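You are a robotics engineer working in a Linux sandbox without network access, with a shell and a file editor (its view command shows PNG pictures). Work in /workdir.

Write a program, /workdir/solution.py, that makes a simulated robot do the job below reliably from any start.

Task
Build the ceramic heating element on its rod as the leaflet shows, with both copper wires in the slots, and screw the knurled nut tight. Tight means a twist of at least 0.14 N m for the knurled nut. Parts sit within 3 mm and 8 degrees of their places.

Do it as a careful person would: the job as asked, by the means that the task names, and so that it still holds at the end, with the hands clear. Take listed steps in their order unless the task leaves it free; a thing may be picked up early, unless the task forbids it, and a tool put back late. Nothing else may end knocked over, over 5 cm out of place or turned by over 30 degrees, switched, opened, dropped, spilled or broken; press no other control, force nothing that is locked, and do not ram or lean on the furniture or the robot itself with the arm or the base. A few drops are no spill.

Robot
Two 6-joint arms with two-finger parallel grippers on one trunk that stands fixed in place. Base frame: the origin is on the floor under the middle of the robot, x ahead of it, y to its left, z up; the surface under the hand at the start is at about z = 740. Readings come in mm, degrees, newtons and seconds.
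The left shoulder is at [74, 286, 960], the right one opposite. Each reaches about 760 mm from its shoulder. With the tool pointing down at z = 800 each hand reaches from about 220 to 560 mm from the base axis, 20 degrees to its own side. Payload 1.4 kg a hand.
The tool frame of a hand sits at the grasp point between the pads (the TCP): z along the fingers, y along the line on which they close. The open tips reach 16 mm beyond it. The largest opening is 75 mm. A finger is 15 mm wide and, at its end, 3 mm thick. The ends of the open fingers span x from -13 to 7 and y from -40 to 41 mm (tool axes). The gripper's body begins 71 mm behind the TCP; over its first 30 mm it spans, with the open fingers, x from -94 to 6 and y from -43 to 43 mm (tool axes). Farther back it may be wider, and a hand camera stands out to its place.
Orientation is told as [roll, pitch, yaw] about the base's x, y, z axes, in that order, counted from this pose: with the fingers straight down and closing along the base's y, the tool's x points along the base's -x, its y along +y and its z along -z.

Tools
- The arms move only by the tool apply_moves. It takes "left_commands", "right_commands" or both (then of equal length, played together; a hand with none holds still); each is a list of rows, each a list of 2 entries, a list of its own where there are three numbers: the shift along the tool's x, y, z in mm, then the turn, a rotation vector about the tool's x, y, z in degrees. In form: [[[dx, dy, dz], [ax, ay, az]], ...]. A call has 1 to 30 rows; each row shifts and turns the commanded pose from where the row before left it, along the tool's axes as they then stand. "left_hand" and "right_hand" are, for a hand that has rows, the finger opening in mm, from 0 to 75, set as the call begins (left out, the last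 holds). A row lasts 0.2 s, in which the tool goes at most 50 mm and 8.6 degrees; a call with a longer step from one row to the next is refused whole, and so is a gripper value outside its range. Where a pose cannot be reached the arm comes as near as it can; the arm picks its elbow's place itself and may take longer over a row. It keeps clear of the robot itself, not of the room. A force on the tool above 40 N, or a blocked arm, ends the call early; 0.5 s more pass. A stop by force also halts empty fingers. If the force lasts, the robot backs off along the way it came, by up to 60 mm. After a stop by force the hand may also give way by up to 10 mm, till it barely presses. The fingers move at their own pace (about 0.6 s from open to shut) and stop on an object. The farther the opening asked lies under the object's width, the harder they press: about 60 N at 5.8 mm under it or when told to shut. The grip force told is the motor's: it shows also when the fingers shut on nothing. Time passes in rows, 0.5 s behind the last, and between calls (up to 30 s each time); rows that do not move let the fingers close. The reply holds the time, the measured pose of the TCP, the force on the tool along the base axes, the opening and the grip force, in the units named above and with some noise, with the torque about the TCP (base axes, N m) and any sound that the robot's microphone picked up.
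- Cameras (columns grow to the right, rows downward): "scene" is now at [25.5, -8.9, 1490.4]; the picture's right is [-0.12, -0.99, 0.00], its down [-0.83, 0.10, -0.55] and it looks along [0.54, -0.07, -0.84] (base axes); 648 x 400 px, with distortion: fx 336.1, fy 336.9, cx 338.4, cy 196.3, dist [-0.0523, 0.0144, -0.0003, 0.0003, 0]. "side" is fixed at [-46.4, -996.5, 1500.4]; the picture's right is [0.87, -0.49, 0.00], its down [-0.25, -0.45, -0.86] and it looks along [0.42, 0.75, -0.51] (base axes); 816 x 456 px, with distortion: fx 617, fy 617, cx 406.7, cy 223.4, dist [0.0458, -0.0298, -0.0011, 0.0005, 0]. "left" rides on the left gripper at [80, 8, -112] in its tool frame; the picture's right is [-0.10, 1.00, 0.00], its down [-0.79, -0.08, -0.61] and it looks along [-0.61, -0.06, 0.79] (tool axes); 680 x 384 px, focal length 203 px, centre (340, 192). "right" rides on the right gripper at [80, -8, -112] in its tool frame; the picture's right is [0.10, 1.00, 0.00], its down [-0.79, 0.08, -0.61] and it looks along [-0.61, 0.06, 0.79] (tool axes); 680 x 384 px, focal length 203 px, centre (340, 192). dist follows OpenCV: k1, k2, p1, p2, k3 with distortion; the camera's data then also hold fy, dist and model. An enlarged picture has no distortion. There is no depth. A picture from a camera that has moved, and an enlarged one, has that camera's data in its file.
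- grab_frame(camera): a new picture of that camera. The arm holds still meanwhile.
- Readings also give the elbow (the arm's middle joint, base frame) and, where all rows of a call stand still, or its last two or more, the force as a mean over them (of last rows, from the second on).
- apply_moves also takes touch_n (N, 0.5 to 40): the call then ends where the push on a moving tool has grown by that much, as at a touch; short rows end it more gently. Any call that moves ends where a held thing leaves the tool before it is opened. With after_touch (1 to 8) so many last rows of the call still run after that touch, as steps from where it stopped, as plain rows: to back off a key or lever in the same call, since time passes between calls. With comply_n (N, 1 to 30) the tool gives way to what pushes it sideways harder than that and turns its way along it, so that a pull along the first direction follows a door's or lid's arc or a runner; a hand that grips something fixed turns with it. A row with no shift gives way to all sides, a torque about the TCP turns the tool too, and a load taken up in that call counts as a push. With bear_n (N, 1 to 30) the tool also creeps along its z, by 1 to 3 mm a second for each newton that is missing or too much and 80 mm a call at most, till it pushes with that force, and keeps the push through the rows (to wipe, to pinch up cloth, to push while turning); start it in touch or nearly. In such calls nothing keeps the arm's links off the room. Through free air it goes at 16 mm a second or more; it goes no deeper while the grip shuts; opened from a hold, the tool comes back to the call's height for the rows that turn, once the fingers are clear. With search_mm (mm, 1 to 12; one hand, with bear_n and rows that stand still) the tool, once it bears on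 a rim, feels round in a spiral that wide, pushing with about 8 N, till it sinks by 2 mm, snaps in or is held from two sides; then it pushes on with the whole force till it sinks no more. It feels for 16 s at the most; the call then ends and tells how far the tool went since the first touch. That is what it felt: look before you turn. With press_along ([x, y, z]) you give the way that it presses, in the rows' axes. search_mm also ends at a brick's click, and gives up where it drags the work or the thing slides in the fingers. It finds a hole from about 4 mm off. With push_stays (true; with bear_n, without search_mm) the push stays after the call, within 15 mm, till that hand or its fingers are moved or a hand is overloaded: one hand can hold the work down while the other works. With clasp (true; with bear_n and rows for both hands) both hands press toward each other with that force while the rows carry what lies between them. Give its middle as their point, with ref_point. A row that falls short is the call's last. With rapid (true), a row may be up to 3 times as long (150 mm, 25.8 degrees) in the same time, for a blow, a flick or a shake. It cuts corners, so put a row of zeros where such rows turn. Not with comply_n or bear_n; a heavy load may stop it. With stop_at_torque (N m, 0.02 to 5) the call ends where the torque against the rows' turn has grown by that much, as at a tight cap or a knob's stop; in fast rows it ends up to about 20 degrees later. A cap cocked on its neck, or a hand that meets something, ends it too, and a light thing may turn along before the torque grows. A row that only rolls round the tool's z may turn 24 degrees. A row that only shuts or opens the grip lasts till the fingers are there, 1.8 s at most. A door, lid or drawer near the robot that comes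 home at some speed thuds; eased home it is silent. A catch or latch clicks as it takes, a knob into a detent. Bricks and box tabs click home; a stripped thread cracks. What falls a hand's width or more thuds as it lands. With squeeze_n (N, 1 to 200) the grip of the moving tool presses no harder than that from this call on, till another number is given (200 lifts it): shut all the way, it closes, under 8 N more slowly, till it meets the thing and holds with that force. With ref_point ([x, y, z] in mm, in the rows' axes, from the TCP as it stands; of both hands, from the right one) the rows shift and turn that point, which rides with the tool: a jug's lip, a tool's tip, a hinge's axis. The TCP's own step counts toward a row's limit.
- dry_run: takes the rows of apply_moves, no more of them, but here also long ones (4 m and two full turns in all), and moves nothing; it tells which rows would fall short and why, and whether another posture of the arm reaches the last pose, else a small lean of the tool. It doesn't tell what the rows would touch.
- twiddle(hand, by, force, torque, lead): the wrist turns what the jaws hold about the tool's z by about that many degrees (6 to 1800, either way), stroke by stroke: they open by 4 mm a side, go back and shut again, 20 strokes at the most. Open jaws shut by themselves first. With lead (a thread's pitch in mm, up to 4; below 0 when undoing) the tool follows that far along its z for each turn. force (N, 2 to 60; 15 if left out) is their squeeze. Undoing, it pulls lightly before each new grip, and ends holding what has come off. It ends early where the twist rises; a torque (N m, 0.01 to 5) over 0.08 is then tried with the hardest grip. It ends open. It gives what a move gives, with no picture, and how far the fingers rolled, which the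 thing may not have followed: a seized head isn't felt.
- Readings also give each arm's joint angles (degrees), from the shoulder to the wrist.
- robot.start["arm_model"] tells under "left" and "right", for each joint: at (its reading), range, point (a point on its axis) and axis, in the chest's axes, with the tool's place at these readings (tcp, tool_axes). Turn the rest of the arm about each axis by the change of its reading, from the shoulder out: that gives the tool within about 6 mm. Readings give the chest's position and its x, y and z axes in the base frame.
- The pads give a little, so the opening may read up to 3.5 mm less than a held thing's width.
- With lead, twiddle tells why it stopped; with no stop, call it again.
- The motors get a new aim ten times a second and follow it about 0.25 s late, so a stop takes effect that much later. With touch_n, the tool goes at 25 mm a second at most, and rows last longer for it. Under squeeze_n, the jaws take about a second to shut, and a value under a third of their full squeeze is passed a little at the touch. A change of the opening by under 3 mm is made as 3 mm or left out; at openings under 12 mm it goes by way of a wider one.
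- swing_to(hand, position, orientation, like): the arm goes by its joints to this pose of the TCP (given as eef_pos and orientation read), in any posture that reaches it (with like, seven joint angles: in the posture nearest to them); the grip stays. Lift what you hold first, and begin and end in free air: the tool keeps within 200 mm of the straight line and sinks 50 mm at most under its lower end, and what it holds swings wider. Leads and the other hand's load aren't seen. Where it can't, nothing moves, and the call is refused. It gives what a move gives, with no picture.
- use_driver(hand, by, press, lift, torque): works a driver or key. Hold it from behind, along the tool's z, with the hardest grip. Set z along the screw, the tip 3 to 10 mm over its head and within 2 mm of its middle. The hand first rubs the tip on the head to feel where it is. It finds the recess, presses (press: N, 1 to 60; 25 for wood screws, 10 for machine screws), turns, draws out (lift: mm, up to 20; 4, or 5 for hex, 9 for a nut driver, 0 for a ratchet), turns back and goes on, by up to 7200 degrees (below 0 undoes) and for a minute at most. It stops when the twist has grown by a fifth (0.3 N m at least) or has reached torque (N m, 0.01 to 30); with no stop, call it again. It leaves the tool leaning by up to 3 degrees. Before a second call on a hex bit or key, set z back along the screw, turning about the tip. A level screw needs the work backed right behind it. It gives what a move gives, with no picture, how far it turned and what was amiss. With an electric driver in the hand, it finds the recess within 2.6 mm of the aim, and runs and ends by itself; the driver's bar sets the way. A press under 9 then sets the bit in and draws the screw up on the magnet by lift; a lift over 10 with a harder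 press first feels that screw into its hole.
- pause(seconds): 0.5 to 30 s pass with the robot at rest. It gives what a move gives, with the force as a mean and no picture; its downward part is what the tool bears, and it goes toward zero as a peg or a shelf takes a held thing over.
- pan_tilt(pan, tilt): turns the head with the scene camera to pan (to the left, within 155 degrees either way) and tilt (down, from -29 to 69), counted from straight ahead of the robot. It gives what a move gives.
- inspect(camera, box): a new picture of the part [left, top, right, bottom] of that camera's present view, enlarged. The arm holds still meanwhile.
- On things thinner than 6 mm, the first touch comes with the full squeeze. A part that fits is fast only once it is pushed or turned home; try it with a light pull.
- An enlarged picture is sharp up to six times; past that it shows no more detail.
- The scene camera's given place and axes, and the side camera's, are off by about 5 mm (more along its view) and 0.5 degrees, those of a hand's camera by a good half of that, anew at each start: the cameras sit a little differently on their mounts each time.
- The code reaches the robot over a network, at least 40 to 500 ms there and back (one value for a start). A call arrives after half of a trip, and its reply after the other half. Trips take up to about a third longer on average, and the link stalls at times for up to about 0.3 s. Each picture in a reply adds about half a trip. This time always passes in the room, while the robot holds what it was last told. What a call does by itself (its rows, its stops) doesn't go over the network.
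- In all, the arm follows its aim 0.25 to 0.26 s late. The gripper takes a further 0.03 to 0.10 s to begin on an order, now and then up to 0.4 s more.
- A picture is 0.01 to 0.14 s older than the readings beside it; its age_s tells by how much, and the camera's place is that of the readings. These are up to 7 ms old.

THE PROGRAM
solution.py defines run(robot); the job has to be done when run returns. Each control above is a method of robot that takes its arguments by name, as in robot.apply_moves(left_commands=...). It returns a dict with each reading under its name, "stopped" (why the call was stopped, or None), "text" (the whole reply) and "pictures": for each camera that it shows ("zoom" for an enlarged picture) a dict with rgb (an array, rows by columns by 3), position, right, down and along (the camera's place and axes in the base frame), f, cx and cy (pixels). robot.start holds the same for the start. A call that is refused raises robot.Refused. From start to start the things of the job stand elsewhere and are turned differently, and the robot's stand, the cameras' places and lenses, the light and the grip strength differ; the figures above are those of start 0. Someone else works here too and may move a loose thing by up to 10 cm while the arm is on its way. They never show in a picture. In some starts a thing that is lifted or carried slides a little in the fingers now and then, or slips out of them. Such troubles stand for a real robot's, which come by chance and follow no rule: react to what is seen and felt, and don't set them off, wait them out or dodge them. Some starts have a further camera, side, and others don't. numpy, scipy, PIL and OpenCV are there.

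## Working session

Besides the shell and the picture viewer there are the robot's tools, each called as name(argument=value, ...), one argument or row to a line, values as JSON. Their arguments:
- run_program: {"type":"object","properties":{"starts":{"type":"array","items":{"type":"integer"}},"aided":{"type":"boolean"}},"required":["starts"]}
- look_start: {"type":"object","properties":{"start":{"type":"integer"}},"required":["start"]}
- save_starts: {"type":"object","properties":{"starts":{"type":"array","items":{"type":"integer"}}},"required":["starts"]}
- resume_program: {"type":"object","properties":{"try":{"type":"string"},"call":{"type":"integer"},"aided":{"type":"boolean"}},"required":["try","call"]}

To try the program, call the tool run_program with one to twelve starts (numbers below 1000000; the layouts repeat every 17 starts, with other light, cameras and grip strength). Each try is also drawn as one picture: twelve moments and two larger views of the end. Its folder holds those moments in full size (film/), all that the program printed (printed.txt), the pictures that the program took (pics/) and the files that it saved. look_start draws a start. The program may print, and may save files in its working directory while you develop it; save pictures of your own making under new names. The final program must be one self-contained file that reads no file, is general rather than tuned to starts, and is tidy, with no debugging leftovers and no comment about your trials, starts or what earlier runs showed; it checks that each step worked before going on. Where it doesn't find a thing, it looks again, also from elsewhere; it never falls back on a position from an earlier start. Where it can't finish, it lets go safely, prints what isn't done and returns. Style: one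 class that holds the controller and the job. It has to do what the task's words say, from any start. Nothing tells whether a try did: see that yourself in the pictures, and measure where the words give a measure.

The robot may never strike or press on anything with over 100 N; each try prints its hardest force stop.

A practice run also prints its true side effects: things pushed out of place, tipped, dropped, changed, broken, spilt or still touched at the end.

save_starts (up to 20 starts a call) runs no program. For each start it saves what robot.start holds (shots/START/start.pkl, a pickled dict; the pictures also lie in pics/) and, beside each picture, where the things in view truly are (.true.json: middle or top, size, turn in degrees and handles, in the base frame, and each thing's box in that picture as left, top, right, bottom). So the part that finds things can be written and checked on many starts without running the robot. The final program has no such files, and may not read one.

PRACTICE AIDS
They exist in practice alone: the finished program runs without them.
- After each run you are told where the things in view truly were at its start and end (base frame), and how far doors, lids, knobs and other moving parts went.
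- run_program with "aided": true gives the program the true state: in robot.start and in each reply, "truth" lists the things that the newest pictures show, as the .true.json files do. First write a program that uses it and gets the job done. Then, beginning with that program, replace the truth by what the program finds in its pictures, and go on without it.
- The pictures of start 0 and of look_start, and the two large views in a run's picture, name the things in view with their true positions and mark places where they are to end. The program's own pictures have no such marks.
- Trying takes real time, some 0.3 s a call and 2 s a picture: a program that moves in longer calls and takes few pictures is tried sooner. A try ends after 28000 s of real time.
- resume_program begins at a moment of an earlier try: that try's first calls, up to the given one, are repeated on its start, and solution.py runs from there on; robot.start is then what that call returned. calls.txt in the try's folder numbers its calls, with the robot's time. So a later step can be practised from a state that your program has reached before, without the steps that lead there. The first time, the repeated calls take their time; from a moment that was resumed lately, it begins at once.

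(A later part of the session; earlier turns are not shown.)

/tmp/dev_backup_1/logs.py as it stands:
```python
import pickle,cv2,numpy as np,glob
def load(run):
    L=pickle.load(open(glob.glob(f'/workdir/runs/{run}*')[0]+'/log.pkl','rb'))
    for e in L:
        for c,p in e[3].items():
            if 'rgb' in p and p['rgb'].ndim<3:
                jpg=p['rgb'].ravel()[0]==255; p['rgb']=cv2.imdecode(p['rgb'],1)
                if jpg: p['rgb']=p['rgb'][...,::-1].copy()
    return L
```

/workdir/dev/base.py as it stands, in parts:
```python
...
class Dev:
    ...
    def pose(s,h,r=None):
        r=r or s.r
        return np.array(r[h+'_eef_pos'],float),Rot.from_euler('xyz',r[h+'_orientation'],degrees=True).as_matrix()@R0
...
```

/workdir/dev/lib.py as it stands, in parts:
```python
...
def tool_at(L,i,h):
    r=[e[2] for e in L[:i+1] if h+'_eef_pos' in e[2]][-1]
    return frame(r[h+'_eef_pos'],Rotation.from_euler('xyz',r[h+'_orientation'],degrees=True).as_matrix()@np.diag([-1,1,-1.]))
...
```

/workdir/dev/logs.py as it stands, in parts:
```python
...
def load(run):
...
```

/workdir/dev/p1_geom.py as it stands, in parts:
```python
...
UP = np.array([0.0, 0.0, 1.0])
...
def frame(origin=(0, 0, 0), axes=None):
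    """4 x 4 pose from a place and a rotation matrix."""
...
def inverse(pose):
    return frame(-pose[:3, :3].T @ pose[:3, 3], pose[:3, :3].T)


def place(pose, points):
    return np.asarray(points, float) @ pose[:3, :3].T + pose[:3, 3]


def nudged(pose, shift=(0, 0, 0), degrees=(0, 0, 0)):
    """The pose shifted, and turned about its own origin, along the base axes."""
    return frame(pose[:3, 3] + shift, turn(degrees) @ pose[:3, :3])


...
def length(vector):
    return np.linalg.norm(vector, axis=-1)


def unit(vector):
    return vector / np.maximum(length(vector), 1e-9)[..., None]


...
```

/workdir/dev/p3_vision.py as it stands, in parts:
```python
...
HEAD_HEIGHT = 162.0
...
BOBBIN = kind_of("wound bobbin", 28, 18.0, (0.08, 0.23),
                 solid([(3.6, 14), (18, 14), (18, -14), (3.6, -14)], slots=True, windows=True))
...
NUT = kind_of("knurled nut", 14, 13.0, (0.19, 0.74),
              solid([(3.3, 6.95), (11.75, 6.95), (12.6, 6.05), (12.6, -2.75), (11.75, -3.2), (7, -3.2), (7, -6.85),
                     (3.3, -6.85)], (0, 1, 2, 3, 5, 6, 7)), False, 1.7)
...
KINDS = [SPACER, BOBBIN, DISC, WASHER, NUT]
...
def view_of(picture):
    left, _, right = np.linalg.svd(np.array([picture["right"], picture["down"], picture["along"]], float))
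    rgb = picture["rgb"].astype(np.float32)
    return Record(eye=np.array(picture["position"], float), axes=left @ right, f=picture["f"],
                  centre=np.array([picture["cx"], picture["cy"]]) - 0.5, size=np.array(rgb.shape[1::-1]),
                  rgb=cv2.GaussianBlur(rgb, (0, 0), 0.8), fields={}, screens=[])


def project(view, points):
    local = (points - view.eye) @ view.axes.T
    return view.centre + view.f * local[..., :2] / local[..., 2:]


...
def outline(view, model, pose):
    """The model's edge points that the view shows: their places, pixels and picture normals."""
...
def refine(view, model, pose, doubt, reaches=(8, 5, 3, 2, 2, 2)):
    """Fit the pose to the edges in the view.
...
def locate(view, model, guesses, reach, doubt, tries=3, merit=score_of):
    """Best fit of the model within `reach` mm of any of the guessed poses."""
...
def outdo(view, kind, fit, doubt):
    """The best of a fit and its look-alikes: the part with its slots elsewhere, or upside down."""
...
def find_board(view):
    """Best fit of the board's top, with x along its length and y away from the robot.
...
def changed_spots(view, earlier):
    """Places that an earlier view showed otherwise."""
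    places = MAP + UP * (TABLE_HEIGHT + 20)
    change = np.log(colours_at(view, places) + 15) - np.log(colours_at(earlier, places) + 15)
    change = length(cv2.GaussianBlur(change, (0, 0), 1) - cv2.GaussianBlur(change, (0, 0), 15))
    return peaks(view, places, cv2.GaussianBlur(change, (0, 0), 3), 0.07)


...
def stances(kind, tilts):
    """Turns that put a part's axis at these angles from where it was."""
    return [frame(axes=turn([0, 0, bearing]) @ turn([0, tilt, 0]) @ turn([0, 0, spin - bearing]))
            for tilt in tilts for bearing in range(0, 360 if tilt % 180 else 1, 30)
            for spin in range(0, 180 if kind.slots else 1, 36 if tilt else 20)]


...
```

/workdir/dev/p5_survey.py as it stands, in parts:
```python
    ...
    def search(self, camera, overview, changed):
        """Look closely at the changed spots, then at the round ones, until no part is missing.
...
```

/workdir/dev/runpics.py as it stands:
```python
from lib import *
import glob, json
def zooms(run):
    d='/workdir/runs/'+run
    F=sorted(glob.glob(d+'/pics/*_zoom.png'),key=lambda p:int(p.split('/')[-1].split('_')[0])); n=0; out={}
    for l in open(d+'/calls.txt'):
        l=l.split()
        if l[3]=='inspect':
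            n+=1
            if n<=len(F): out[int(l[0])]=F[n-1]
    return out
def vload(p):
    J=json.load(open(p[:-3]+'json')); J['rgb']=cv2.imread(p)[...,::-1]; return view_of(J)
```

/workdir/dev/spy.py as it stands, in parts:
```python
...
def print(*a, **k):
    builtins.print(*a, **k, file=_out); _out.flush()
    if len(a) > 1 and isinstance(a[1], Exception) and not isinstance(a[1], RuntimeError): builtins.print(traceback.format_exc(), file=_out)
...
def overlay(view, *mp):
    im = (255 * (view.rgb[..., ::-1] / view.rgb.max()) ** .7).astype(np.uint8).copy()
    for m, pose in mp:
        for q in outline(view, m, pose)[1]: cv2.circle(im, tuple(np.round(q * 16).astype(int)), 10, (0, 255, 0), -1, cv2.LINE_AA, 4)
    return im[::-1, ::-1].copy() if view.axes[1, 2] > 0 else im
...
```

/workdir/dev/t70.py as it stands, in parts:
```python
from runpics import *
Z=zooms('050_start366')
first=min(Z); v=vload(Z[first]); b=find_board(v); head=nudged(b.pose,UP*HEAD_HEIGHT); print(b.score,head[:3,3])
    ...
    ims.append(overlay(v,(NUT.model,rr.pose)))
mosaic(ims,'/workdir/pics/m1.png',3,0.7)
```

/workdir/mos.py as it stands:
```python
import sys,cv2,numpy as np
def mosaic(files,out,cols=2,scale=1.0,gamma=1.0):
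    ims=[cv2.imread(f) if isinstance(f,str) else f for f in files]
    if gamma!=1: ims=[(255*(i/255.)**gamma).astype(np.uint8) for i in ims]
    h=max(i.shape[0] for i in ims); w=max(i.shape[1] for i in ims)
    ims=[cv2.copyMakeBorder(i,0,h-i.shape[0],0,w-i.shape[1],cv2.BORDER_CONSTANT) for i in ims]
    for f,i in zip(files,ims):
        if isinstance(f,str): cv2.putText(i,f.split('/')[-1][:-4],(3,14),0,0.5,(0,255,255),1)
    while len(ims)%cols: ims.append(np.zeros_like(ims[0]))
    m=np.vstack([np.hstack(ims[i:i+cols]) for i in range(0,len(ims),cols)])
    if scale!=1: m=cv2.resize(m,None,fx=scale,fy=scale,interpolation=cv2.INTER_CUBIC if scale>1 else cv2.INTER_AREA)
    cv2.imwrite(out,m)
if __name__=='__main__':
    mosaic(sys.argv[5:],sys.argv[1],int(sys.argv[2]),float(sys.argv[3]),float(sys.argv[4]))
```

```bash
cd /workdir && cp bak/final_c.py solution.py; for s in 366 373; do echo == $s; awk '/STEP 6/{p=1} /STEP 7/{p=0} p' runs/051_start$s/out.txt | cut -c1-230; done
```

```text
== 366
[407 869s] STEP 6
[408 869s] PLAN knurled nut [ 470. -238.  753.] right direct yaw -76 lean 24 cost 1.4 [ 4.  0. 11.] 1.0
[410 876s] sight r ed nut 30 sc 0.65 ag 0.66 [-7.6  6.   1.8 -2.6  1.5  1.2] grip [29.2 -4.2 48. ] gap 45.2 [(466, -231, 749, -85, 32)]
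[412 881s]   settle 1 True [-0.6  0.5  3.   0.4 -0.2 -0.1]
[413 881s] sight r ed nut 8 sc 0.66 ag 0.56 [ 1.2 -0.3  2.  -0.3  0.   0. ] grip [15.2  1.6 36.4] gap 45.2 [(466, -231, 749, -85, 32)]
[416 890s]   settle 3 True [-0.3  0.1  1.3  0.  -0.1  0. ]
[417 890s] sight r ed nut 8 sc 0.52 ag 0.51 [ 4.4 -6.9 -4.9 -0.3 -0.2 -0.1] grip [ 0.3  3.4 19.7] gap 45.2 [(466, -231, 749, -85, 32)]
[422 910s]   settle 5 True [ 1.3  0.1  2.1 -0.1 -0.3  0.2]
[423 910s] sight r ed nut 8 sc 0.59 ag 0.58 [-0.6 -0.8 -0.8  0.5  0.4  0.2] grip [ 5.2 -1.8 13.7] gap 45.2 [(466, -231, 749, -85, 32)]
[430 936s]   settle 7 True [ 1.6  0.4  2.5 -0.2 -0.3  0.3]
[431 936s] sight r ed nut 8 sc 0.61 ag 0.59 [-0.4 -0.3 -0.2  0.3  0.1  0. ] grip [ 5.3 -1.7 13.4] gap 45.2 [(466, -231, 749, -85, 32)]
[434 941s] sight r ed nut 8 sc 0.41 ag 0.42 [ 1.2 10.3  5.5  5.7 -2.9 -2.7] grip [11.7  1.   4. ] gap 23.2 [(451, -231, 779, -82, 31)]
Setback: the knurled nut does not show in the fingers
[437 946s] SET DOWN
[442 954s]   lower [24.8  6. ] False [ 461.6 -169.6  779.7] lag 8.4 [-3.2, -0.3, 5.3]
[447 961s] SEAT knurled nut -0.07 off 4.7 [  -4.7   -1.5   -1.4    0.5 -179.6   11.7] [(455, -160, 759, -61, 0)] [(520, 50, 833, -90, 0)]
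[447 961s] STEP 6
[451 961s]   found knurled nut 0.78 [ 459. -167.  765.] tilt 5 [(455, -160, 759, -61, 0)]
[451 961s] SURVEY [(' nut', 462, -168, 759)]
[452 961s] PLAN knurled nut [ 462. -168.  759.] right direct yaw 36 lean 46 cost 0.5 [ 5.  0. 13.] 1.0
[454 969s] sight r ed nut 30 sc 0.65 ag 0.65 [-8.9 12.9 -6.5 -0.4  5.9  0. ] grip [39.9 16.9 51.5] gap 45.0 [(455, -160, 759, -61, 0)]
[459 983s]   settle 4 True [-1.4 -0.4 -3.   0.   0.3 -0.2]
[460 983s] sight r ed nut 8 sc 0.69 ag 0.65 [ 2.3 -2.6  1.3 -0.1 -0.2  0. ] grip [15.4 -3.6 27.8] gap 45.0 [(455, -160, 759, -61, 0)]
[461 987s]   settle 1 True [ 0.   0.7 -0.3  0.   0.1  0.1]
[462 987s] sight r ed nut 8 sc 0.73 ag 0.66 [ 1.4 -0.3 -0.1  0.2  0.1 -0. ] grip [ 4.4 -1.5 13.7] gap 45.0 [(455, -160, 759, -61, 0)]
[465 992s] sight r ed nut 8 sc 0.68 ag 0.62 [-0.6  1.6 -0.1  0.   0.4 -0. ] grip [ 4.2  0.1 14.1] gap 23.8 [(449, -161, 805, -60, 2)]
[467 996s] sight r ed nut 8 sc 0.68 ag 0.62 [ 0.1  0.1 -0.  -0.  -0.1  0. ] grip [ 4.1  0.1 14.3] gap 23.8 [(516, 39, 948, -30, 4)]
[468 996s]   rod fit 0.72 [-4.4  3.4 -0.4 -1.3  5.  -1.7]
[471 1007s]   settle 2 True [ 1.   0.4 -2.5 -0.1  0.1 -0.1]
[472 1007s] sight r ed nut 8 sc 0.68 ag 0.62 [ 0.1  0.1 -0.   0.  -0.1 -0. ] grip [ 4.1  0.1 14.4] gap 23.8 [(523, 51, 928, -31, 1)]
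[473 1007s]   rod fit 0.62 [-6.1  0.7  1.8 -1.9  5.3 -1.3]
[474 1007s]   rod fit 0.8 [-6.5  1.   2.3 -1.7  5.3 -1.2]
[474 1007s]   tip moved [-0.4  0.3  0.4] az 68 err(fwd,left,up) [ 1.9  0.3 -0.4] (520, 50, 833, -90, 0)
[475 1012s]   settle 1 True [ 0.1 -0.2 -0.6 -0.1  0.1 -0.1]
[477 1014s] sight r ed nut 8 sc 0.67 ag 0.59 [ 0.3  0.2  0.3 -0.1 -0.9  0. ] grip [ 3.6  0.  14.3] gap 23.2 [(520, 50, 914, -25, 0)]
[478 1017s]   twist load -60
[480 1020s] sight r ed nut 8 sc 0.66 ag 0.56 [ 0.2  0.1 -0.1  0.1 -1.2  0. ] grip [ 3.5  0.  14.5] gap 23.2 [(520, 50, 914, -84, 0)]
[480 1020s] ENTER knurled nut True [-0.7  6.6 -7.2]
[482 1023s] ALIGN right [ 3.3 -0.5 -1.1] [1.1 3.8 8.6]
[484 1027s] SEAT knurled nut 0.66 off 4.5 [ 3.4  0.6  3.   0.1 -1.3  0. ] [(520, 50, 914, -84, 0)] [(520, 50, 833, -90, 0)]
== 373
[360 703s] STEP 6
[361 703s] PLAN knurled nut [ 480. -320.  755.] right REGRASP yaw 0 lean 0 cost 18.3 [ 6.  0. 15.] 1.8
[363 710s] sight r ed nut 30 sc 0.76 ag 0.57 [-4.3 -8.4 -6.7 -1.6  1.1  0.7] grip [-0.1 -1.6 64.7] gap 46.4 [(494, -330, 752, -3, 65)]
[367 724s]   settle 3 True [-0.8  0.2  1.8  0.1 -0.2  0.1]
[368 724s] sight r ed nut 8 sc 0.63 ag 0.54 [-0.3 -1.3  0.4 -0.1  0.  -0.1] grip [ 5.3  0.8 45.3] gap 46.4 [(494, -330, 752, -3, 65)]
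[370 730s]   settle 2 True [-0.6 -0.1  0.5  0.2  0.2 -0. ]
[371 730s] sight r ed nut 8 sc 0.63 ag 0.61 [-0.5 -0.2 -0.8 -1.1  0.3 -0.4] grip [ 5.8 -0.1 16.6] gap 46.4 [(494, -330, 752, -3, 65)]
[374 735s] sight r ed nut 8 sc 0.70 ag 0.57 [ 0.7  0.5 -0.5 -8.7  4.1 -0.1] grip [ 6.6  0.3 17.1] gap 23.0 [(491, -329, 795, 3, 53)]
[376 742s] sight r ed nut 8 sc 0.72 ag 0.52 [ 0.2  0.2 -0.   0.   0.  -0. ] grip [ 6.5  0.2 17.3] gap 23.0 [(523, -53, 951, -167, 2)]
[377 742s]   rod fit 0.64 [-1.   0.1 -0.4 -2.  -2.9 -3.5]
[381 757s]   settle 3 True [ 1.4 -0.3  0.8 -0.1 -0.2  0. ]
[382 757s] sight r ed nut 8 sc 0.70 ag 0.52 [ 0.1  0.2 -0.  -0.  -0.1  0. ] grip [ 6.3  0.2 17.5] gap 23.0 [(521, -48, 932, -169, 2)]
[383 757s]   rod fit 0.52 [-0.8 -1.3  0.4 -2.3 -2.5 -0.7]
[384 757s]   rod fit 0.66 [-0.9 -1.3  0.4 -2.3 -2.5 -0.7]
[384 757s]   tip moved [-0.  0. -0.] az 53 err(fwd,left,up) [-0.  -0.5 -0.3] (520, -50, 833, -90, 0)
[386 766s]   settle 2 True [ 0.2  0.2 -0.2 -0.   0.   0. ]
[388 769s] sight r ed nut 8 sc 0.72 ag 0.58 [ 0.4  0.9 -0.   2.1 -0.9  0.1] grip [ 5.7  0.4 18.3] gap 23.0 [(519, -50, 914, -166, 0)]
[389 771s]   twist load -60
[391 774s] sight r ed nut 8 sc 0.62 ag 0.48 [-3.7 -0.3  0.8 -0.8  1.1 -0. ] grip [ 7.2 -0.  14.8] gap 23.0 [(524, -50, 914, 134, 1)]
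[391 774s] ENTER knurled nut True [-0.6 -2.3 -6. ]
[393 777s] ALIGN right [ 0.4  0.6 -0.2] [-17.5   0.7  -4.1]
[395 781s] SEAT knurled nut 0.78 off 2.9 [2.4 0.6 1.6 0.1 1.6 0.1] [(520, -50, 914, 134, 0)] [(520, -50, 833, -91, 0)]
```

```bash
cd /workdir && cat > dev/t71.py <<'EOF'
from runpics import *
import pickle
Z=zooms('050_start366')
first=min(Z); v0=vload(Z[first]); b=find_board(v0); head=nudged(b.pose,UP*HEAD_HEIGHT)
ims=[]
class R(Job):
    def __init__(s): s.head=head; s.loose=[]; s.posts=[]; s.not_found=[]; s.stacked=6
    def look(s,cam,mid,span):
        s.c+=1; v=vload(Z[s.c]); print('   look',s.c,mid.round(),project(v,mid).round()); return v
    def note_fit(s,view,part,spot):
        print('  fit',round(part.score,2),part.pose[:3,3].round(),part.pose[:3,2])
        if part.score>.4: ims.append(overlay(view,(NUT.model,part.pose)))
for c,h in ((320,341),(348,370)):
    s=R(); s.c=c; ov=vload(Z[c]); s.search('scene',ov,changed_spots(ov,v0))
    for p in s.loose: print(c,'LOOSE',p.score,p.pose[:3,3],p.pose[:3,2])
    v=vload(Z[h]); g=s.loose[0].pose
    print(project(v,g[:3,3]),v.size/2)
    f=locate(v,NUT.model,[g],30,(20,5)); f2=outdo(v,NUT,f,(20,5))
    print(h,'locate',round(f.score,2),f.pose[:3,3],f.pose[:3,2],'outdo',round(f2.score,2),f2.pose[:3,2])
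    ims.append(overlay(v,(NUT.model,f2.pose)))
mosaic(ims,'/workdir/pics/m1.png',2,0.85)
EOF
cd dev && python3 t71.py
```

```text
   look 321 [658.  26. 760.] [ 670. -162.]
   look 322 [658. -74. 760.] [494. 204.]
   look 323 [ 220. -312.  760.] [311. 190.]
   look 324 [ 444. -234.  760.] [321. 199.]
  fit 0.6 [ 452. -234.  764.] [-0.1  -0.85  0.51]
   look 325 [464. -66. 760.] [326. 204.]
  fit 0.61 [ 458. -237.  753.] [-0.1  -0.85  0.52]
   look 326 [ 552. -152.  760.] [324. 204.]
  fit 0.03 [623. 138. 781.] [-0.01  0.05 -1.  ]
   look 327 [ 386. -346.  760.] [1230.  504.]
   look 328 [700. 210. 760.] [330. 203.]
  fit 0.07 [592. 116. 773.] [-0.06 -0.39  0.92]
  fit 0.04 [640. 144. 756.] [ 0.02 -0.01  1.  ]
   look 329 [602. 284. 760.] [568. 311.]
   look 330 [534. 246. 760.] [446. 278.]
   look 331 [306. 424. 760.] [308. 282.]
   look 332 [252. 436. 760.] [197. 213.]
  fit 0.42 [754. -43. 771.] [-0.12  0.41 -0.9 ]
   look 333 [496. 392. 760.] [321. 157.]
   look 334 [ 738. -162.  760.] [333. 116.]
   look 335 [390. -76. 760.] [611. 223.]
   look 336 [352. 258. 760.] [280. 159.]
  fit 0.6 [ 451. -233.  765.] [-0.1  -0.85  0.51]
  fit 0.42 [743. -46. 778.] [0.39 0.19 0.9 ]
  fit 0.04 [613. 136. 782.] [-0.05 -0.05  1.  ]
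  fit 0.05 [631. 147. 769.] [ 0.    0.13 -0.99]
  fit 0.07 [635. 147. 764.] [-0.01 -0.08 -1.  ]
   look 337 [488.  94. 765.] [328. 201.]
   look 338 [234. 208. 765.] [335. 193.]
320 LOOSE 0.7585325281708936 [ 457.12 -236.6   754.75] [-0.1  -0.85  0.52]
[342.49 195.52] [340. 192.]
341 locate 0.3 [ 456.43 -222.37  723.76] [-0.02 -0.92  0.39] outdo 0.43 [ 0.02  0.91 -0.4 ]
   look 349 [418. 196. 760.] [327. 199.]
   look 350 [658.  26. 760.] [324. 202.]
   look 351 [ 220. -312.  760.] [315. 190.]
   look 352 [ 444. -234.  760.] [321. 199.]
  fit 0.61 [ 452. -234.  764.] [-0.1  -0.85  0.51]
   look 353 [464. -66. 760.] [326. 201.]
  fit 0.61 [ 458. -237.  753.] [-0.11 -0.85  0.52]
   look 354 [ 552. -152.  760.] [324. 201.]
  fit 0.07 [603. 126. 760.] [ 0.42 -0.81 -0.41]
   look 355 [680. 274. 760.] [230. 200.]
  fit 0.14 [644. 142. 761.] [ 0.77 -0.    0.64]
   look 356 [720. 420. 760.] [336. 203.]
   look 357 [408. 428. 760.] [348. 182.]
   look 358 [538. 374. 760.] [ 78. 248.]
   look 359 [246. 326. 760.] [389. 701.]
   look 360 [316. 422. 760.] [123. 160.]
   look 361 [ 302. -340.  760.] [1546.   63.]
   look 362 [390. -74. 760.] [625. 463.]
   look 363 [614. 406. 760.] [-608.  281.]
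  fit 0.61 [ 451. -233.  765.] [-0.1  -0.85  0.51]
  fit 0.12 [636. 142. 770.] [ 0.78 -0.01  0.63]
  fit 0.01 [539.  93. 763.] [-0.04  0.06  1.  ]
  fit 0.1 [637. 146. 765.] [-0.74 -0.57 -0.36]
  fit 0.08 [597. 121. 765.] [0.85 0.52 0.07]
   look 364 [348. 172. 765.] [331. 198.]
   look 365 [406.  60. 765.] [327. 200.]
   look 366 [616. 394. 765.] [337. 203.]
   look 367 [228. 194. 765.] [335. 193.]
348 LOOSE 0.7606298792155517 [ 457.11 -236.47  754.75] [-0.1  -0.85  0.51]
[341.34 195.39] [340. 192.]
370 locate 0.36 [ 462.45 -221.44  725.8 ] [-0.02 -0.93  0.37] outdo 0.3 [ 0.02  0.92 -0.39]
```

View /workdir/pics/m1.png

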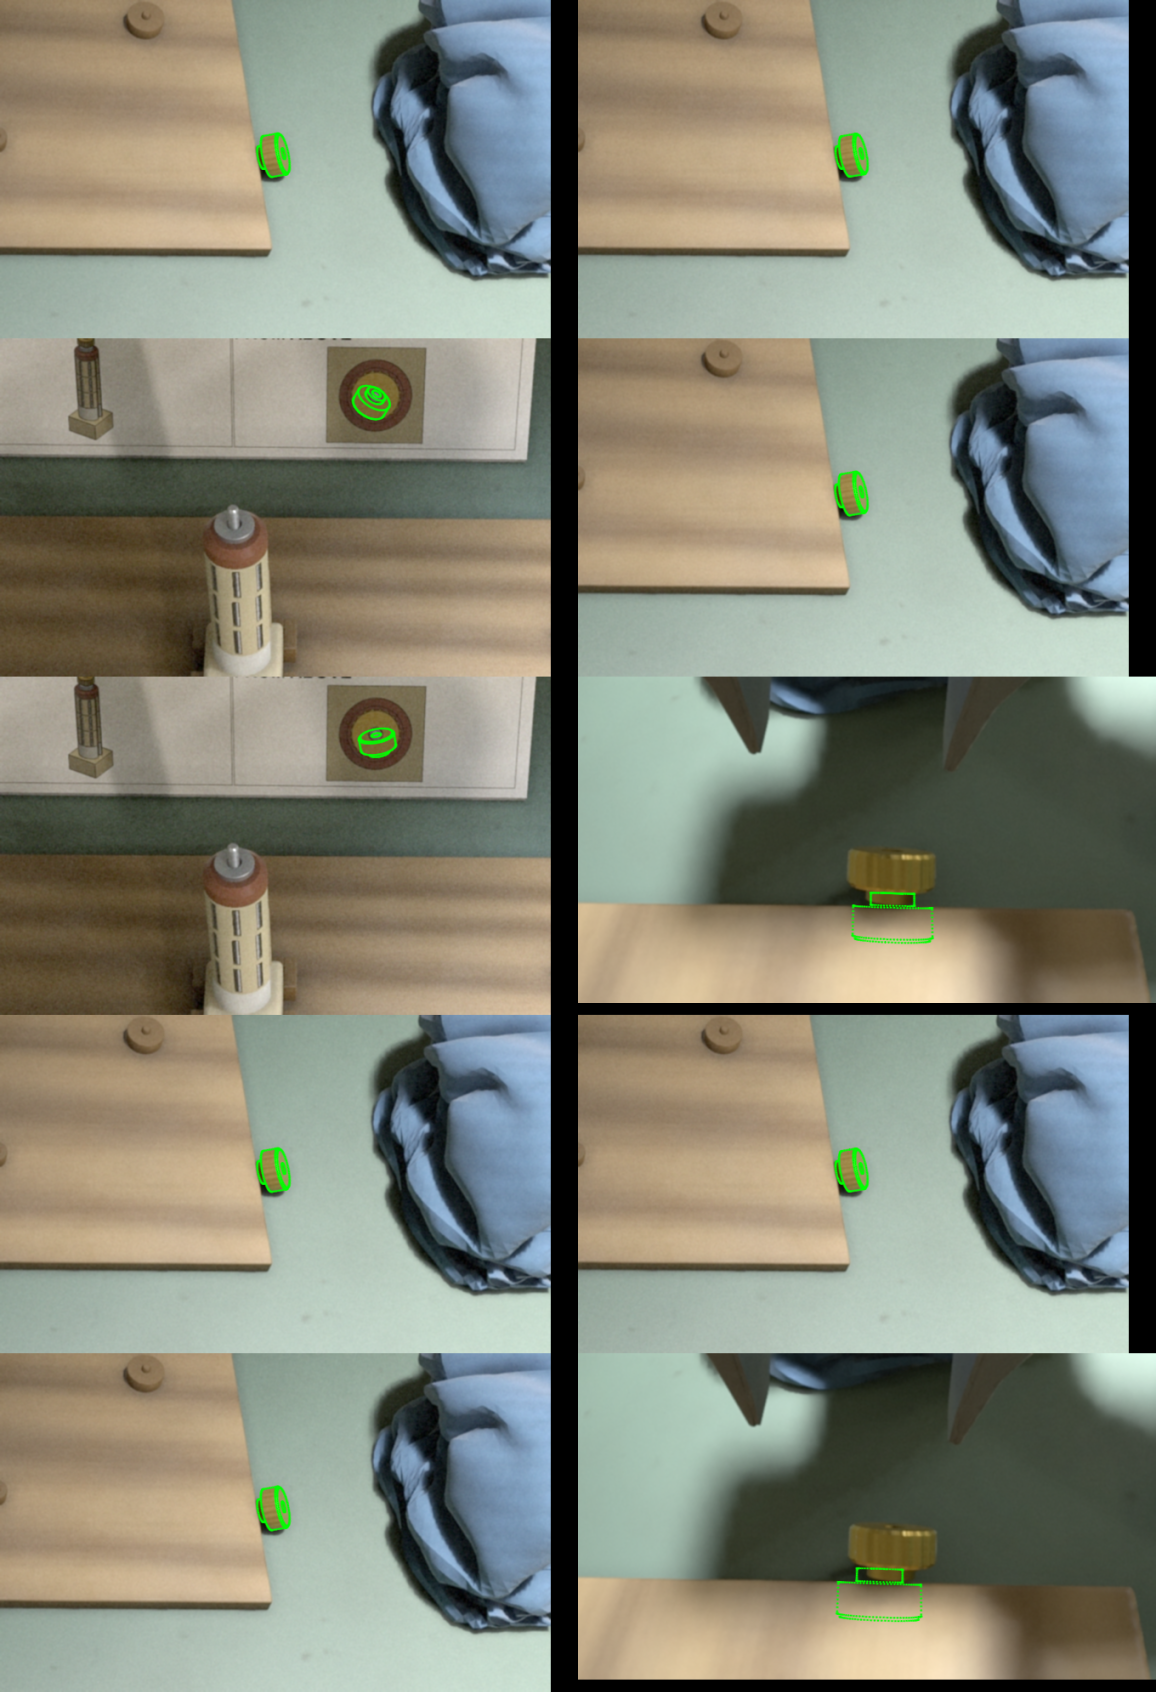

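```bash
cd /workdir && ls -la data; cat dev/logs.py dev/fake.py; nproc; for d in runs/*; do [ -f $d/log.pkl ] && echo -n "$(basename $d) "; done; echo; df -h /workdir | tail -1; free -g
```

```text
total 363524
drwxr-xr-x 2 agent agent      4096 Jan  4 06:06 .
drwxr-xr-x 9 agent agent      4096 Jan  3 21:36 ..
-rw-r--r-- 1 agent agent  32532397 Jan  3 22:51 fingers.pkl
-rw-r--r-- 1 agent agent  23815054 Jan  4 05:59 firstsights.pkl
-rw-r--r-- 1 agent agent   1763264 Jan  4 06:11 layouts.pkl
-rw-r--r-- 1 agent agent   4891129 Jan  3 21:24 nuts.pkl
-rw-r--r-- 1 agent agent    802124 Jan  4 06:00 rivals.pkl
-rw-r--r-- 1 agent agent      1966 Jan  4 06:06 survey_b.txt
-rw-r--r-- 1 agent agent      1967 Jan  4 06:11 survey_c.txt
-rw-r--r-- 1 agent agent  97564947 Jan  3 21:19 sv1.pkl
-rw-r--r-- 1 agent agent  39267689 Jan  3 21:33 sv1.pkl.out
-rw-r--r-- 1 agent agent 128887912 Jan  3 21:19 sv2.pkl
-rw-r--r-- 1 agent agent  42691934 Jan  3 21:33 sv2.pkl.out
import pickle,cv2,numpy as np,glob
def load(run):
    L=pickle.load(open(sorted(glob.glob(f'/workdir/runs/{run}*'))[0]+'/log.pkl','rb'))
    for e in L:
        for c,p in e[3].items():
            if 'rgb' in p and p['rgb'].ndim<3:
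                jpg=p['rgb'].ravel()[0]==255; p['rgb']=cv2.imdecode(p['rgb'],1)
                if jpg: p['rgb']=p['rgb'][...,::-1].copy()
    return L
from lib import *
class Fake:
    """serves scene zooms from the tiles of run 019"""
    def __init__(s,n):
        L=load(f'019_start{n}' if n in OLD else f'022_start{n}'); s.start=dict(L[0][2],pictures=L[0][3]); s.n=0
        s.g=[e for e in L if e[0]=='grab_frame'][0]; s.p=p=s.g[3]['scene']; s.truth=s.g[2]['truth']
        s.F=F=p['f']*6; W,H=648*6,400*6; s.c=np.array([p['cx'],p['cy']])*6
        K=np.array([[p['f'],0,p['cx']-.5],[0,p['fy'],p['cy']-.5],[0,0,1]]); K2=np.array([[F,0,s.c[0]-.5],[0,F,s.c[1]-.5],[0,0,1]])
        im=cv2.remap(p['rgb'],*cv2.initUndistortRectifyMap(K,p['dist'],None,K2,(W,H),cv2.CV_32FC1),cv2.INTER_LINEAR).astype(np.float32); base=im.copy()
        for e in L:
            if e[0]!='inspect': continue
            q=e[3]['zoom']; k=F/q['f']; M=np.array([[k,0,s.c[0]-.5-k*(q['cx']-.5)],[0,k,s.c[1]-.5-k*(q['cy']-.5)]])
            w=cv2.warpAffine(q['rgb'],M,(W,H),flags=cv2.INTER_CUBIC); m=cv2.warpAffine(np.ones(q['rgb'].shape[:2],np.float32),M,(W,H))>.999
            im[m]=w[m]*(base[m].mean()/w[m].mean())
        s.im=np.clip(im,0,255).astype(np.uint8)
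    def grab_frame(s,camera): return dict(s.g[2],pictures={'scene':s.p})
    def pan_tilt(s,**k): return dict(s.g[2],pictures={})
    def inspect(s,camera,box):
        s.n+=1; b=np.round(np.array(box)*6).astype(int); k=648/(b[2]-b[0])
        im=cv2.resize(s.im[b[1]:b[3],b[0]:b[2]],None,fx=k,fy=k,interpolation=cv2.INTER_AREA)
        return dict(pictures={'zoom':dict(s.p,rgb=im,f=s.F*k,cx=(s.c[0]-b[0])*k,cy=(s.c[1]-b[1])*k)})
OLD=(17,18,26,27,28,32,33,22); STARTS=OLD+(0,16,36,37,38,40,41,42,46,47)
Fake.Refused=KeyError
2
003_start5 005_start0 005_start10 005_start11 005_start16 005_start9 006_start5 007_start5 008_start5 009_start5 010_start12 010_start5 011_start5 012_start1 012_start12 012_start8 013_start1 013_start8 014_start1 014_start12 014_start3 014_start8 015_start1 016_start1 017_start1 018_start1 019_start17 019_start18 019_start22 019_start26 019_start27 019_start28 019_start32 019_start33 020_start17 021_start0 021_start1 021_start16 021_start5 022_start0 022_start16 022_start36 022_start37 022_start38 022_start40 022_start41 022_start42 022_start46 022_start47 025_start0 025_start16 025_start2 025_start3 025_start4 025_start6 025_start7 025_start9 026_start0 026_start10 026_start11 026_start12 026_start13 026_start14 026_start15 026_start3 026_start7 026_start8 026_start9 027_start204 027_start205 027_start206 027_start208 027_start209 027_start210 027_start214 027_start216 027_start217 027_start218 027_start219 027_start220 028_start208 028_start216 028_start222 028_start223 028_start224 028_start228 028_start229 028_start230 028_start232 028_start236 029_start222 030_start222 031_start238 031_start241 031_start242 031_start243 031_start245 031_start246 031_start247 031_start248 031_start249 031_start251 031_start252 031_start254 047_start322 048_start303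 048_start317 048_start320 048_start322 048_start323 048_start324 048_start325 048_start326 048_start327 048_start331 051_start366 051_start373 
/dev/vda        252G   11G   71G  13% /
               total        used        free      shared  buff/cache   available
Mem:               3           0           3           0           0           3
Swap:              0           0           0
```

```bash
cd /workdir && grep -l firstsights dev/*.py; cat $(grep -l firstsights dev/*.py | head -1); ls runs | cut -d_ -f1 | uniq -c | tr '\n' ' '; grep -h "sight" runs/02[5-9]*/out.txt runs/03*/out.txt runs/04*/out.txt runs/051*/out.txt | awk '{for(i=1;i<=NF;i++) if($i=="sc") print $(i-2), $(i-1)}' | sort | uniq -c; grep -h "sight" runs/025_start0/out.txt | head -3
```

```text
dev/t58.py
dev/t59.py
import sys,glob,re,pickle,numpy as np,cv2
sys.path[:0]=['/workdir','/workdir/dev']
S=[]
for d in sorted(glob.glob('/workdir/runs/0*')):
    try: txt=open(d+'/out.txt').read()
    except: continue
    M=re.findall(r'\[(\d+) \d+s\] sight (.) (spacer|bobbin) (\d+) sc (\S+).*?\[\((.*?)\)\]',txt)
    M=[m for m in M if int(m[3])>=20 and float(m[4])>.42]
    if not M: continue
    try: L=pickle.load(open(d+'/log.pkl','rb'))
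    except Exception as e: continue
    for m in M:
        e=L[int(m[0])]
        if 'zoom' in e[3]: S.append((d.split('/')[-1],int(m[0]),m[2],eval(m[5]),e[3]['zoom']))
pickle.dump(S,open('/workdir/data/firstsights.pkl','wb'))
print(len(S),sum(s[3][4]%180>5 for s in S))
import collections
print(collections.Counter((s[2],s[3][3:]) for s in S if 5<s[3][4]<175))
      1 002       1 003       5 005       1 006       1 007       1 008       1 009       2 010       1 011       3 012       2 013       4 014       1 015       1 016       1 017       1 018       8 019       1 020       4 021      10 022       8 025      11 026      12 027      10 028       1 029       1 030      12 031      12 032       1 033       1 034       1 035       1 036       1 037       1 038       1 039       1 040      12 041       1 042       1 043       1 044       1 045       1 046       1 047      10 048      12 049      12 050       2 051     262 bobbin 30
    280 bobbin 6
   1031 bobbin 8
     75 disc 30
     90 disc 6
    315 disc 8
   1767 nut 12
     38 nut 24
     73 nut 30
     71 nut 6
    355 nut 8
    103 spacer 30
     76 spacer 6
    427 spacer 8
    111 washer 30
     56 washer 6
    299 washer 8
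[18 34s] sight l spacer 30 sc 0.90 ag 0.79 [ -6.9  14.  -12.2   2.1   4.    2.4] grip [ 24.2 -23.1  60.6] gap 56.0 [(382, 55, 760, 141, 38)]
[21 41s] sight l spacer 6 sc 0.87 ag 0.79 [ 3.1 -1.1  1.2 -0.2 -0.1  0.3] grip [ 9.5  2.9 18. ] gap 56.0 [(382, 55, 760, 141, 38)]
[23 45s] sight l spacer 6 sc 0.88 ag 0.81 [ 0.4 -0.1  0.4 -0.   0.1 -0. ] grip [ 5.  -0.5 13.5] gap 56.0 [(382, 55, 760, 141, 38)]
```

```bash
cd /workdir && python3 - <<'EOF'
import cv2,glob
from mos import mosaic
ims=[]
for n in (410,413,417,423,431,434):
    im=cv2.imread(glob.glob(f'runs/051_start366/v{n:04d}*')[0]); cv2.putText(im,str(n),(4,24),0,.75,(0,255,255),2); ims.append(im)
mosaic(ims,'pics/m1.png',2,1.0)
EOF
```

```text
(no output)
```

View /workdir/pics/m1.png

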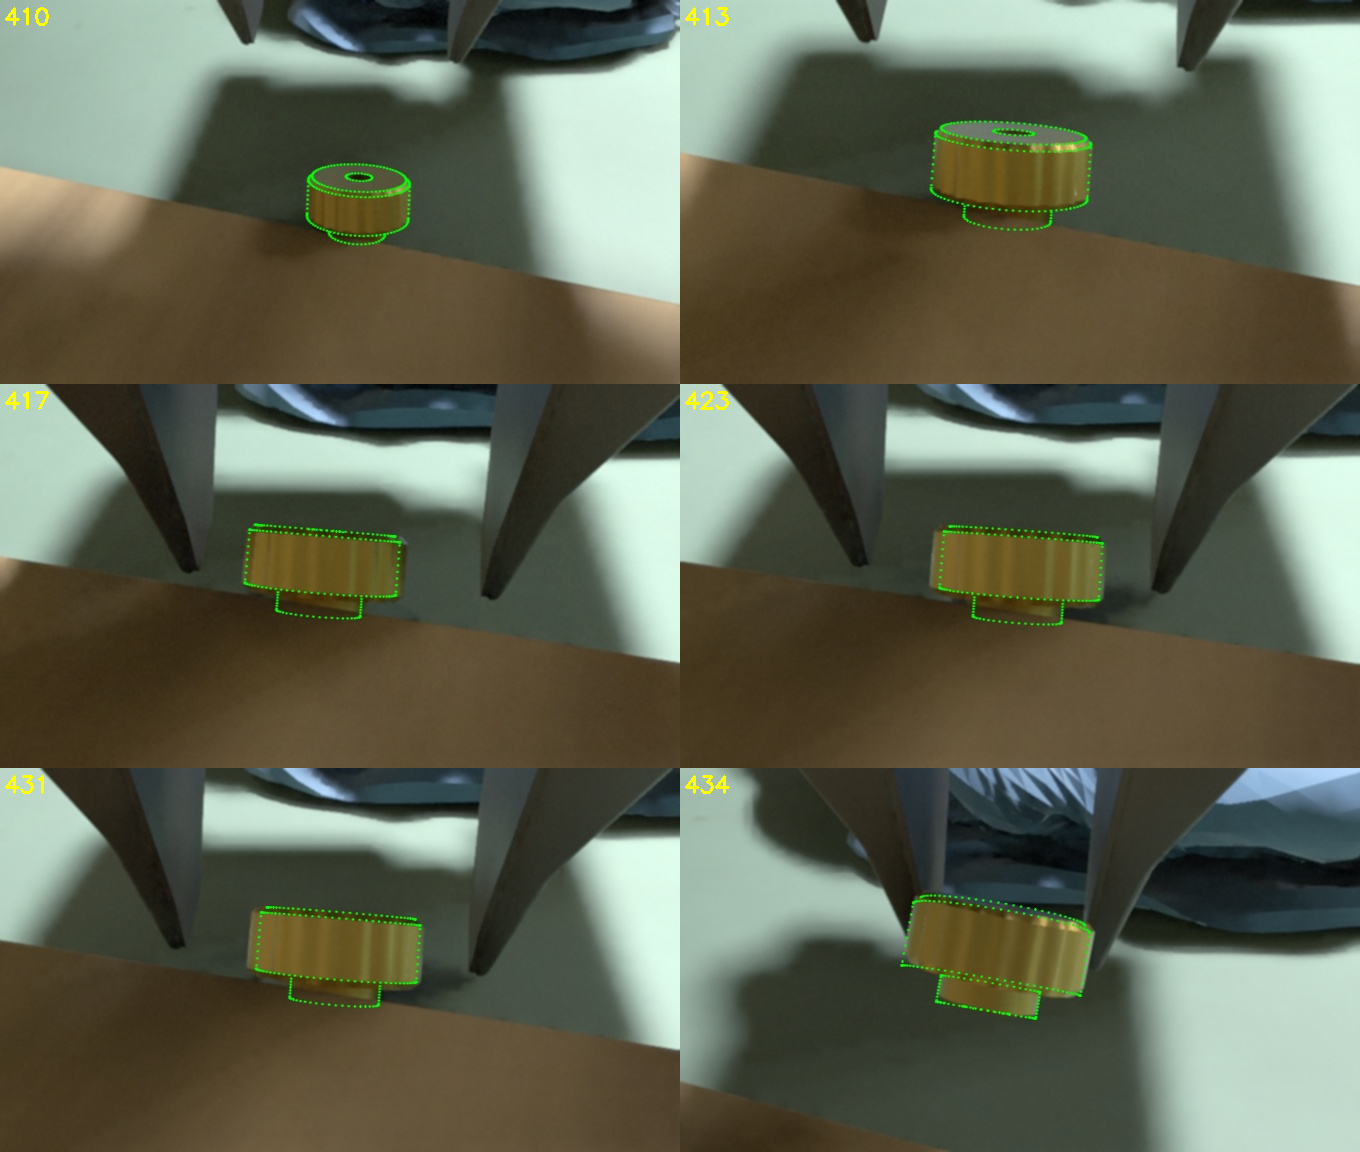

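```bash
cd /workdir && cat > dev/t72.py <<'EOF'
# data set of hand-camera sights; reference pose from the logged overlay's dots
from lib import *
import re,pickle,sys
from multiprocessing import Pool
cv2.setNumThreads(1)
K={k.name[-6:]:k for k in KINDS}
def one(d):
    out=[]
    try: txt=open(d+'/out.txt').read(); L=pickle.load(open(d+'/log.pkl','rb'))
    except Exception: return out
    M=re.findall(r'\[(\d+) \d+s\] sight (.) (......) (\d+) sc (\S+) ag \S+ \[(.*?)\] grip \[(.*?)\] gap (\S+) \[(.*?)\]\n',txt)
    for n,m in enumerate(M):
        i,h,kind,reach,sc,gap=int(m[0]),{'l':'left','r':'right'}[m[1]],K[m[2]],int(m[3]),float(m[4]),float(m[7])
        held=gap<2*kind.radius+5
        if reach==12 and n%12 or held and (n%8 if kind is not NUT else n%2) or kind is BOBBIN and reach<30 and n%3: continue
        if 'zoom' not in L[i][3] or not m[8]: continue
        l=view_of(dict(L[0][3][h],rgb=np.zeros((4,4,3)))); mount=inverse(tool_at(L,0,h))@frame(l.eye,l.axes.T)
        p=L[i][3]['zoom']; v=view_of(dict(p,rgb=np.zeros((4,4,3)))); tool=frame(v.eye,v.axes.T)@inverse(mount)
        ov=glob.glob(d+f'/v{i:04d}_*')
        out.append(dict(run=d.split('/')[-1],i=i,hand=h,kind=m[2],reach=reach,score=sc,diff=np.array(m[5].split(),float),pos=place(tool,np.array(m[6].split(),float)),gap=gap,held=held,truth=eval(m[8]),pic=p,ov=ov[0] if ov else None,tool=tool))
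    return out
S=[s for d in sorted(glob.glob('/workdir/runs/0*')) if d.split('/')[-1]>'025' for s in one(d)]
pickle.dump(S,open('/workdir/data/sights0.pkl','wb')); print(len(S))
for k in K:
    D=[s for s in S if s['kind']==k and s['reach']<10 and not s['held']]
    j=np.array([length(s['diff'][:3]) for s in D]); print(k,len(D),np.percentile(j,[50,90,97,100]).round(1))
    for s in D:
        if length(s['diff'][:3])>6.5 or s['score']<.5: print('    ',s['run'],s['i'],s['score'],s['diff'],'depth',(s['diff'][:3]@unit(s['pos']-s['pic']['position'])).round(1),s['truth'])
EOF
cd dev && time python3 t72.py
```

```text
Traceback (most recent call last):
  File "/workdir/dev/t72.py", line 22, in <module>
    S=[s for d in sorted(glob.glob('/workdir/runs/0*')) if d.split('/')[-1]>'025' for s in one(d)]
                                                                                           ~~~^^^
  File "/workdir/dev/t72.py", line 17, in one
    l=view_of(dict(L[0][3][h],rgb=np.zeros((4,4,3)))); mount=inverse(tool_at(L,0,h))@frame(l.eye,l.axes.T)
                   ~~~~~~~^^^
KeyError: 'right'

real	0m2.934s
user	0m2.447s
sys	0m0.573s
```

```bash
cd /workdir/dev && sed -i "s/if 'zoom' not in L\[i\]\[3\] or not m\[8\]: continue/if 'zoom' not in L[i][3] or not m[8] or h not in L[0][3]: continue/" t72.py && time python3 t72.py
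```

```text
1911
spacer 191 [ 1.4  3.3  4.8 10.3]
     025_start16 30 0.13 [-3.9  6.4  7.1  0.5 -2.5  2.1] depth -5.0 (677, 109, 751, 37, 0)
bobbin 185 [1.4 3.6 4.7 9.9]
     026_start7 98 0.29 [-1.6 -3.  -5.4  0.2  2.4 -3.1] depth 0.8 (634, -86, 766, 108, 0)
     031_start243 185 0.19 [-2.6  3.7  8.8 -0.3 -1.1  0.1] depth -6.5 (533, 194, 766, 99, 0)
d disc 179 [1.4 3.6 7.2 9.4]
     025_start6 207 0.74 [ 4.8 -4.3  1.8 -0.5 -0.1  0.1] depth -0.5 (550, -210, 767, -90, 0)
     025_start9 251 0.7 [ 6.8 -2.8  5.  -0.6 -0.1  0.1] depth -1.0 (550, -160, 767, -90, 0)
     025_start9 299 0.32 [ 1.4  0.8  6.2 -0.1 -2.3  0. ] depth -1.8 (550, -160, 767, -90, 0)
     025_start9 316 0.72 [ 6.  -2.5  4.6 -0.8 -0.2  0.1] depth 1.8 (550, -160, 767, -90, 0)
     025_start9 364 0.69 [ 3.7  2.7  5.7 -0.4 -0.1  0. ] depth -2.1 (550, -160, 767, -90, 0)
     025_start9 412 0.69 [ 4.6 -4.2  7.  -0.3 -0.4  0. ] depth -7.3 (550, -160, 767, -90, 0)
     025_start9 460 0.69 [ 6.  -2.2  4.  -0.5  0.2  0.1] depth -0.4 (550, -160, 767, -90, 0)
     025_start9 508 0.33 [ 1.9  0.6  5.8 -0.6 -2.4  0.1] depth -1.2 (550, -160, 767, -90, 0)
     025_start9 525 0.7 [ 5.2 -0.8  4.7 -0.8 -0.2  0.1] depth 1.9 (550, -160, 767, -90, 0)
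     025_start9 573 0.69 [ 4.3  3.1  5.1 -0.5 -0.1  0. ] depth -1.7 (550, -160, 767, -90, 0)
washer 126 [1.3 3.7 6.1 7.8]
     026_start0 347 0.31 [-4.4 -3.2  3.8  0.3 -0.9 -0.3] depth -5.7 (460, -210, 763, -90, 0)
     026_start13 346 0.33 [ 7.2 -0.7  2.8  0.2 -2.   0. ] depth 5.7 (460, -160, 763, -90, 0)
     026_start13 394 0.25 [-3.8  4.9  3.4 -0.6 -1.3  0.8] depth -4.5 (460, -160, 763, -90, 0)
     026_start15 290 0.3 [-4.9  3.6 -4.8 -0.2  1.7  0.1] depth -4.4 (460, -60, 763, -90, 0)
ed nut 172 [1.4 3.8 5.  9.5]
     031_start252 338 0.44 [-2.   5.2  2.   0.3 -0.   0. ] depth -4.2 (359, -109, 791, -15, 2)
     031_start252 340 0.45 [ 3.  -1.4 -0.3  1.5  1.  -0.1] depth 3.3 (359, -109, 791, -15, 2)
     031_start252 342 0.49 [-2.   1.   0.1 -0.6  1.8 -0.1] depth -2.2 (359, -109, 791, -15, 2)
     031_start252 427 0.49 [-1.1  3.1  0.8  0.3  0.4  0.4] depth -3.0 (500, 212, 764, 46, 90)
     031_start254 518 0.48 [-1.4 -0.2  1.  -0.4 -0.8 -0.6] depth -1.4 (466, -264, 764, -116, 90)
     031_start254 521 0.45 [-0.4  1.1 -0.3  0.3  0.5  0.3] depth -0.8 (466, -264, 764, -116, 90)
     051_start366 417 0.52 [ 4.4 -6.9 -4.9 -0.3 -0.2 -0.1] depth 9.2 (466, -231, 749, -85, 32)
real	0m3.969s
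user	0m3.482s
sys	0m0.496s
```

```bash
cd /workdir && cat > dev/t73.py <<'EOF'
from lib import *
import pickle
from multiprocessing import Pool
cv2.setNumThreads(1)
K={k.name[-6:]:k for k in KINDS}
def vof(s): return view_of(dict(s['pic'],rgb=cv2.imdecode(s['pic']['rgb'],1)[...,::-1]))
def ref(n):
    s=S[n]
    if s['score']<.42 or not s['ov']: return None
    kind=K[s['kind']]; v=vof(s); im=cv2.imread(s['ov']).astype(int)
    if v.axes[1,2]>0: im=im[::-1,::-1]
    g=(im[...,1]-np.maximum(im[...,0],im[...,2])>55); D=cv2.distanceTransform((~g).astype(np.uint8),cv2.DIST_L2,3)
    def ch(f):
        p=np.round(outline(v,kind.model,f.pose)[1]).astype(int)
        return -np.minimum(D[p[:,1],p[:,0]],8).mean() if len(p) else -9
    t=s['truth'][4]; t=0 if t<7 else 180 if t>173 else t
    G=[frame(s['pos'])@st for st in stances(kind,(t,))]
    f=locate(v,kind.model,G,5,(6,10,1),5,ch); f=max(f,refine(v,kind.model,f.pose,(6,10,6),(3,2,2)),key=ch)
    return f.pose,-ch(f),f.score
if __name__=='__main__':
    S=pickle.load(open('/workdir/data/sights0.pkl','rb'))
    with Pool(2) as P: R=P.map(ref,range(len(S)),20)
    out=[dict(s,pose=r[0],refscore=r[2]) for s,r in zip(S,R) if r and r[1]<.6 and r[2]>s['score']-.06]
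    print(len(out),np.percentile([r[1] for r in R if r],[50,80,90,95,99]))
    pickle.dump(out,open('/workdir/data/sights.pkl','wb'))
EOF
cd dev && export OMP_NUM_THREADS=1 OPENBLAS_NUM_THREADS=1 && time python3 t73.py
```

```text
1256 [0.07 1.45 2.22 2.99 4.34]
real	1m17.255s
user	2m16.069s
sys	0m13.238s
```

```bash
cd /workdir/dev && python3 - <<'EOF'
import pickle,collections
A=pickle.load(open('/workdir/data/sights0.pkl','rb')); B=pickle.load(open('/workdir/data/sights.pkl','rb'))
f=lambda S:collections.Counter((s['kind'],min(max(s['reach'],8),24),s['held']) for s in S)
a,b=f(A),f(B)
for k in sorted(a): print(k,a[k],b[k])
print(sum(s['ov'] is None for s in A))
g=lambda S:collections.Counter(s['run'][:3] for s in S)
print(g(A),g(B))
EOF
```

```text
('bobbin', 8, False) 185 68
('bobbin', 8, True) 30 4
('bobbin', 24, False) 262 163
('d disc', 8, False) 179 109
('d disc', 8, True) 42 26
('d disc', 24, False) 75 71
('ed nut', 8, False) 172 117
('ed nut', 8, True) 125 90
('ed nut', 12, False) 148 140
('ed nut', 24, False) 111 98
('spacer', 8, False) 191 108
('spacer', 8, True) 19 10
('spacer', 24, False) 103 83
('washer', 8, False) 126 96
('washer', 8, True) 37 24
('washer', 24, False) 106 49
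0
Counter({'028': 445, '031': 401, '027': 370, '026': 318, '025': 255, '051': 72, '048': 42, '047': 8}) Counter({'027': 298, '031': 259, '028': 252, '026': 204, '025': 168, '051': 43, '048': 26, '047': 6})
```

```bash
cd /workdir/dev && sed -i 's/G,5,(6,10,1),5,ch/G,9,(6,10,6),8,ch/' t73.py && export OMP_NUM_THREADS=1 OPENBLAS_NUM_THREADS=1 && time python3 t73.py
```

```text
1449 [0.02 0.59 1.69 2.22 4.03]
real	2m54.853s
user	5m22.303s
sys	0m13.547s
```

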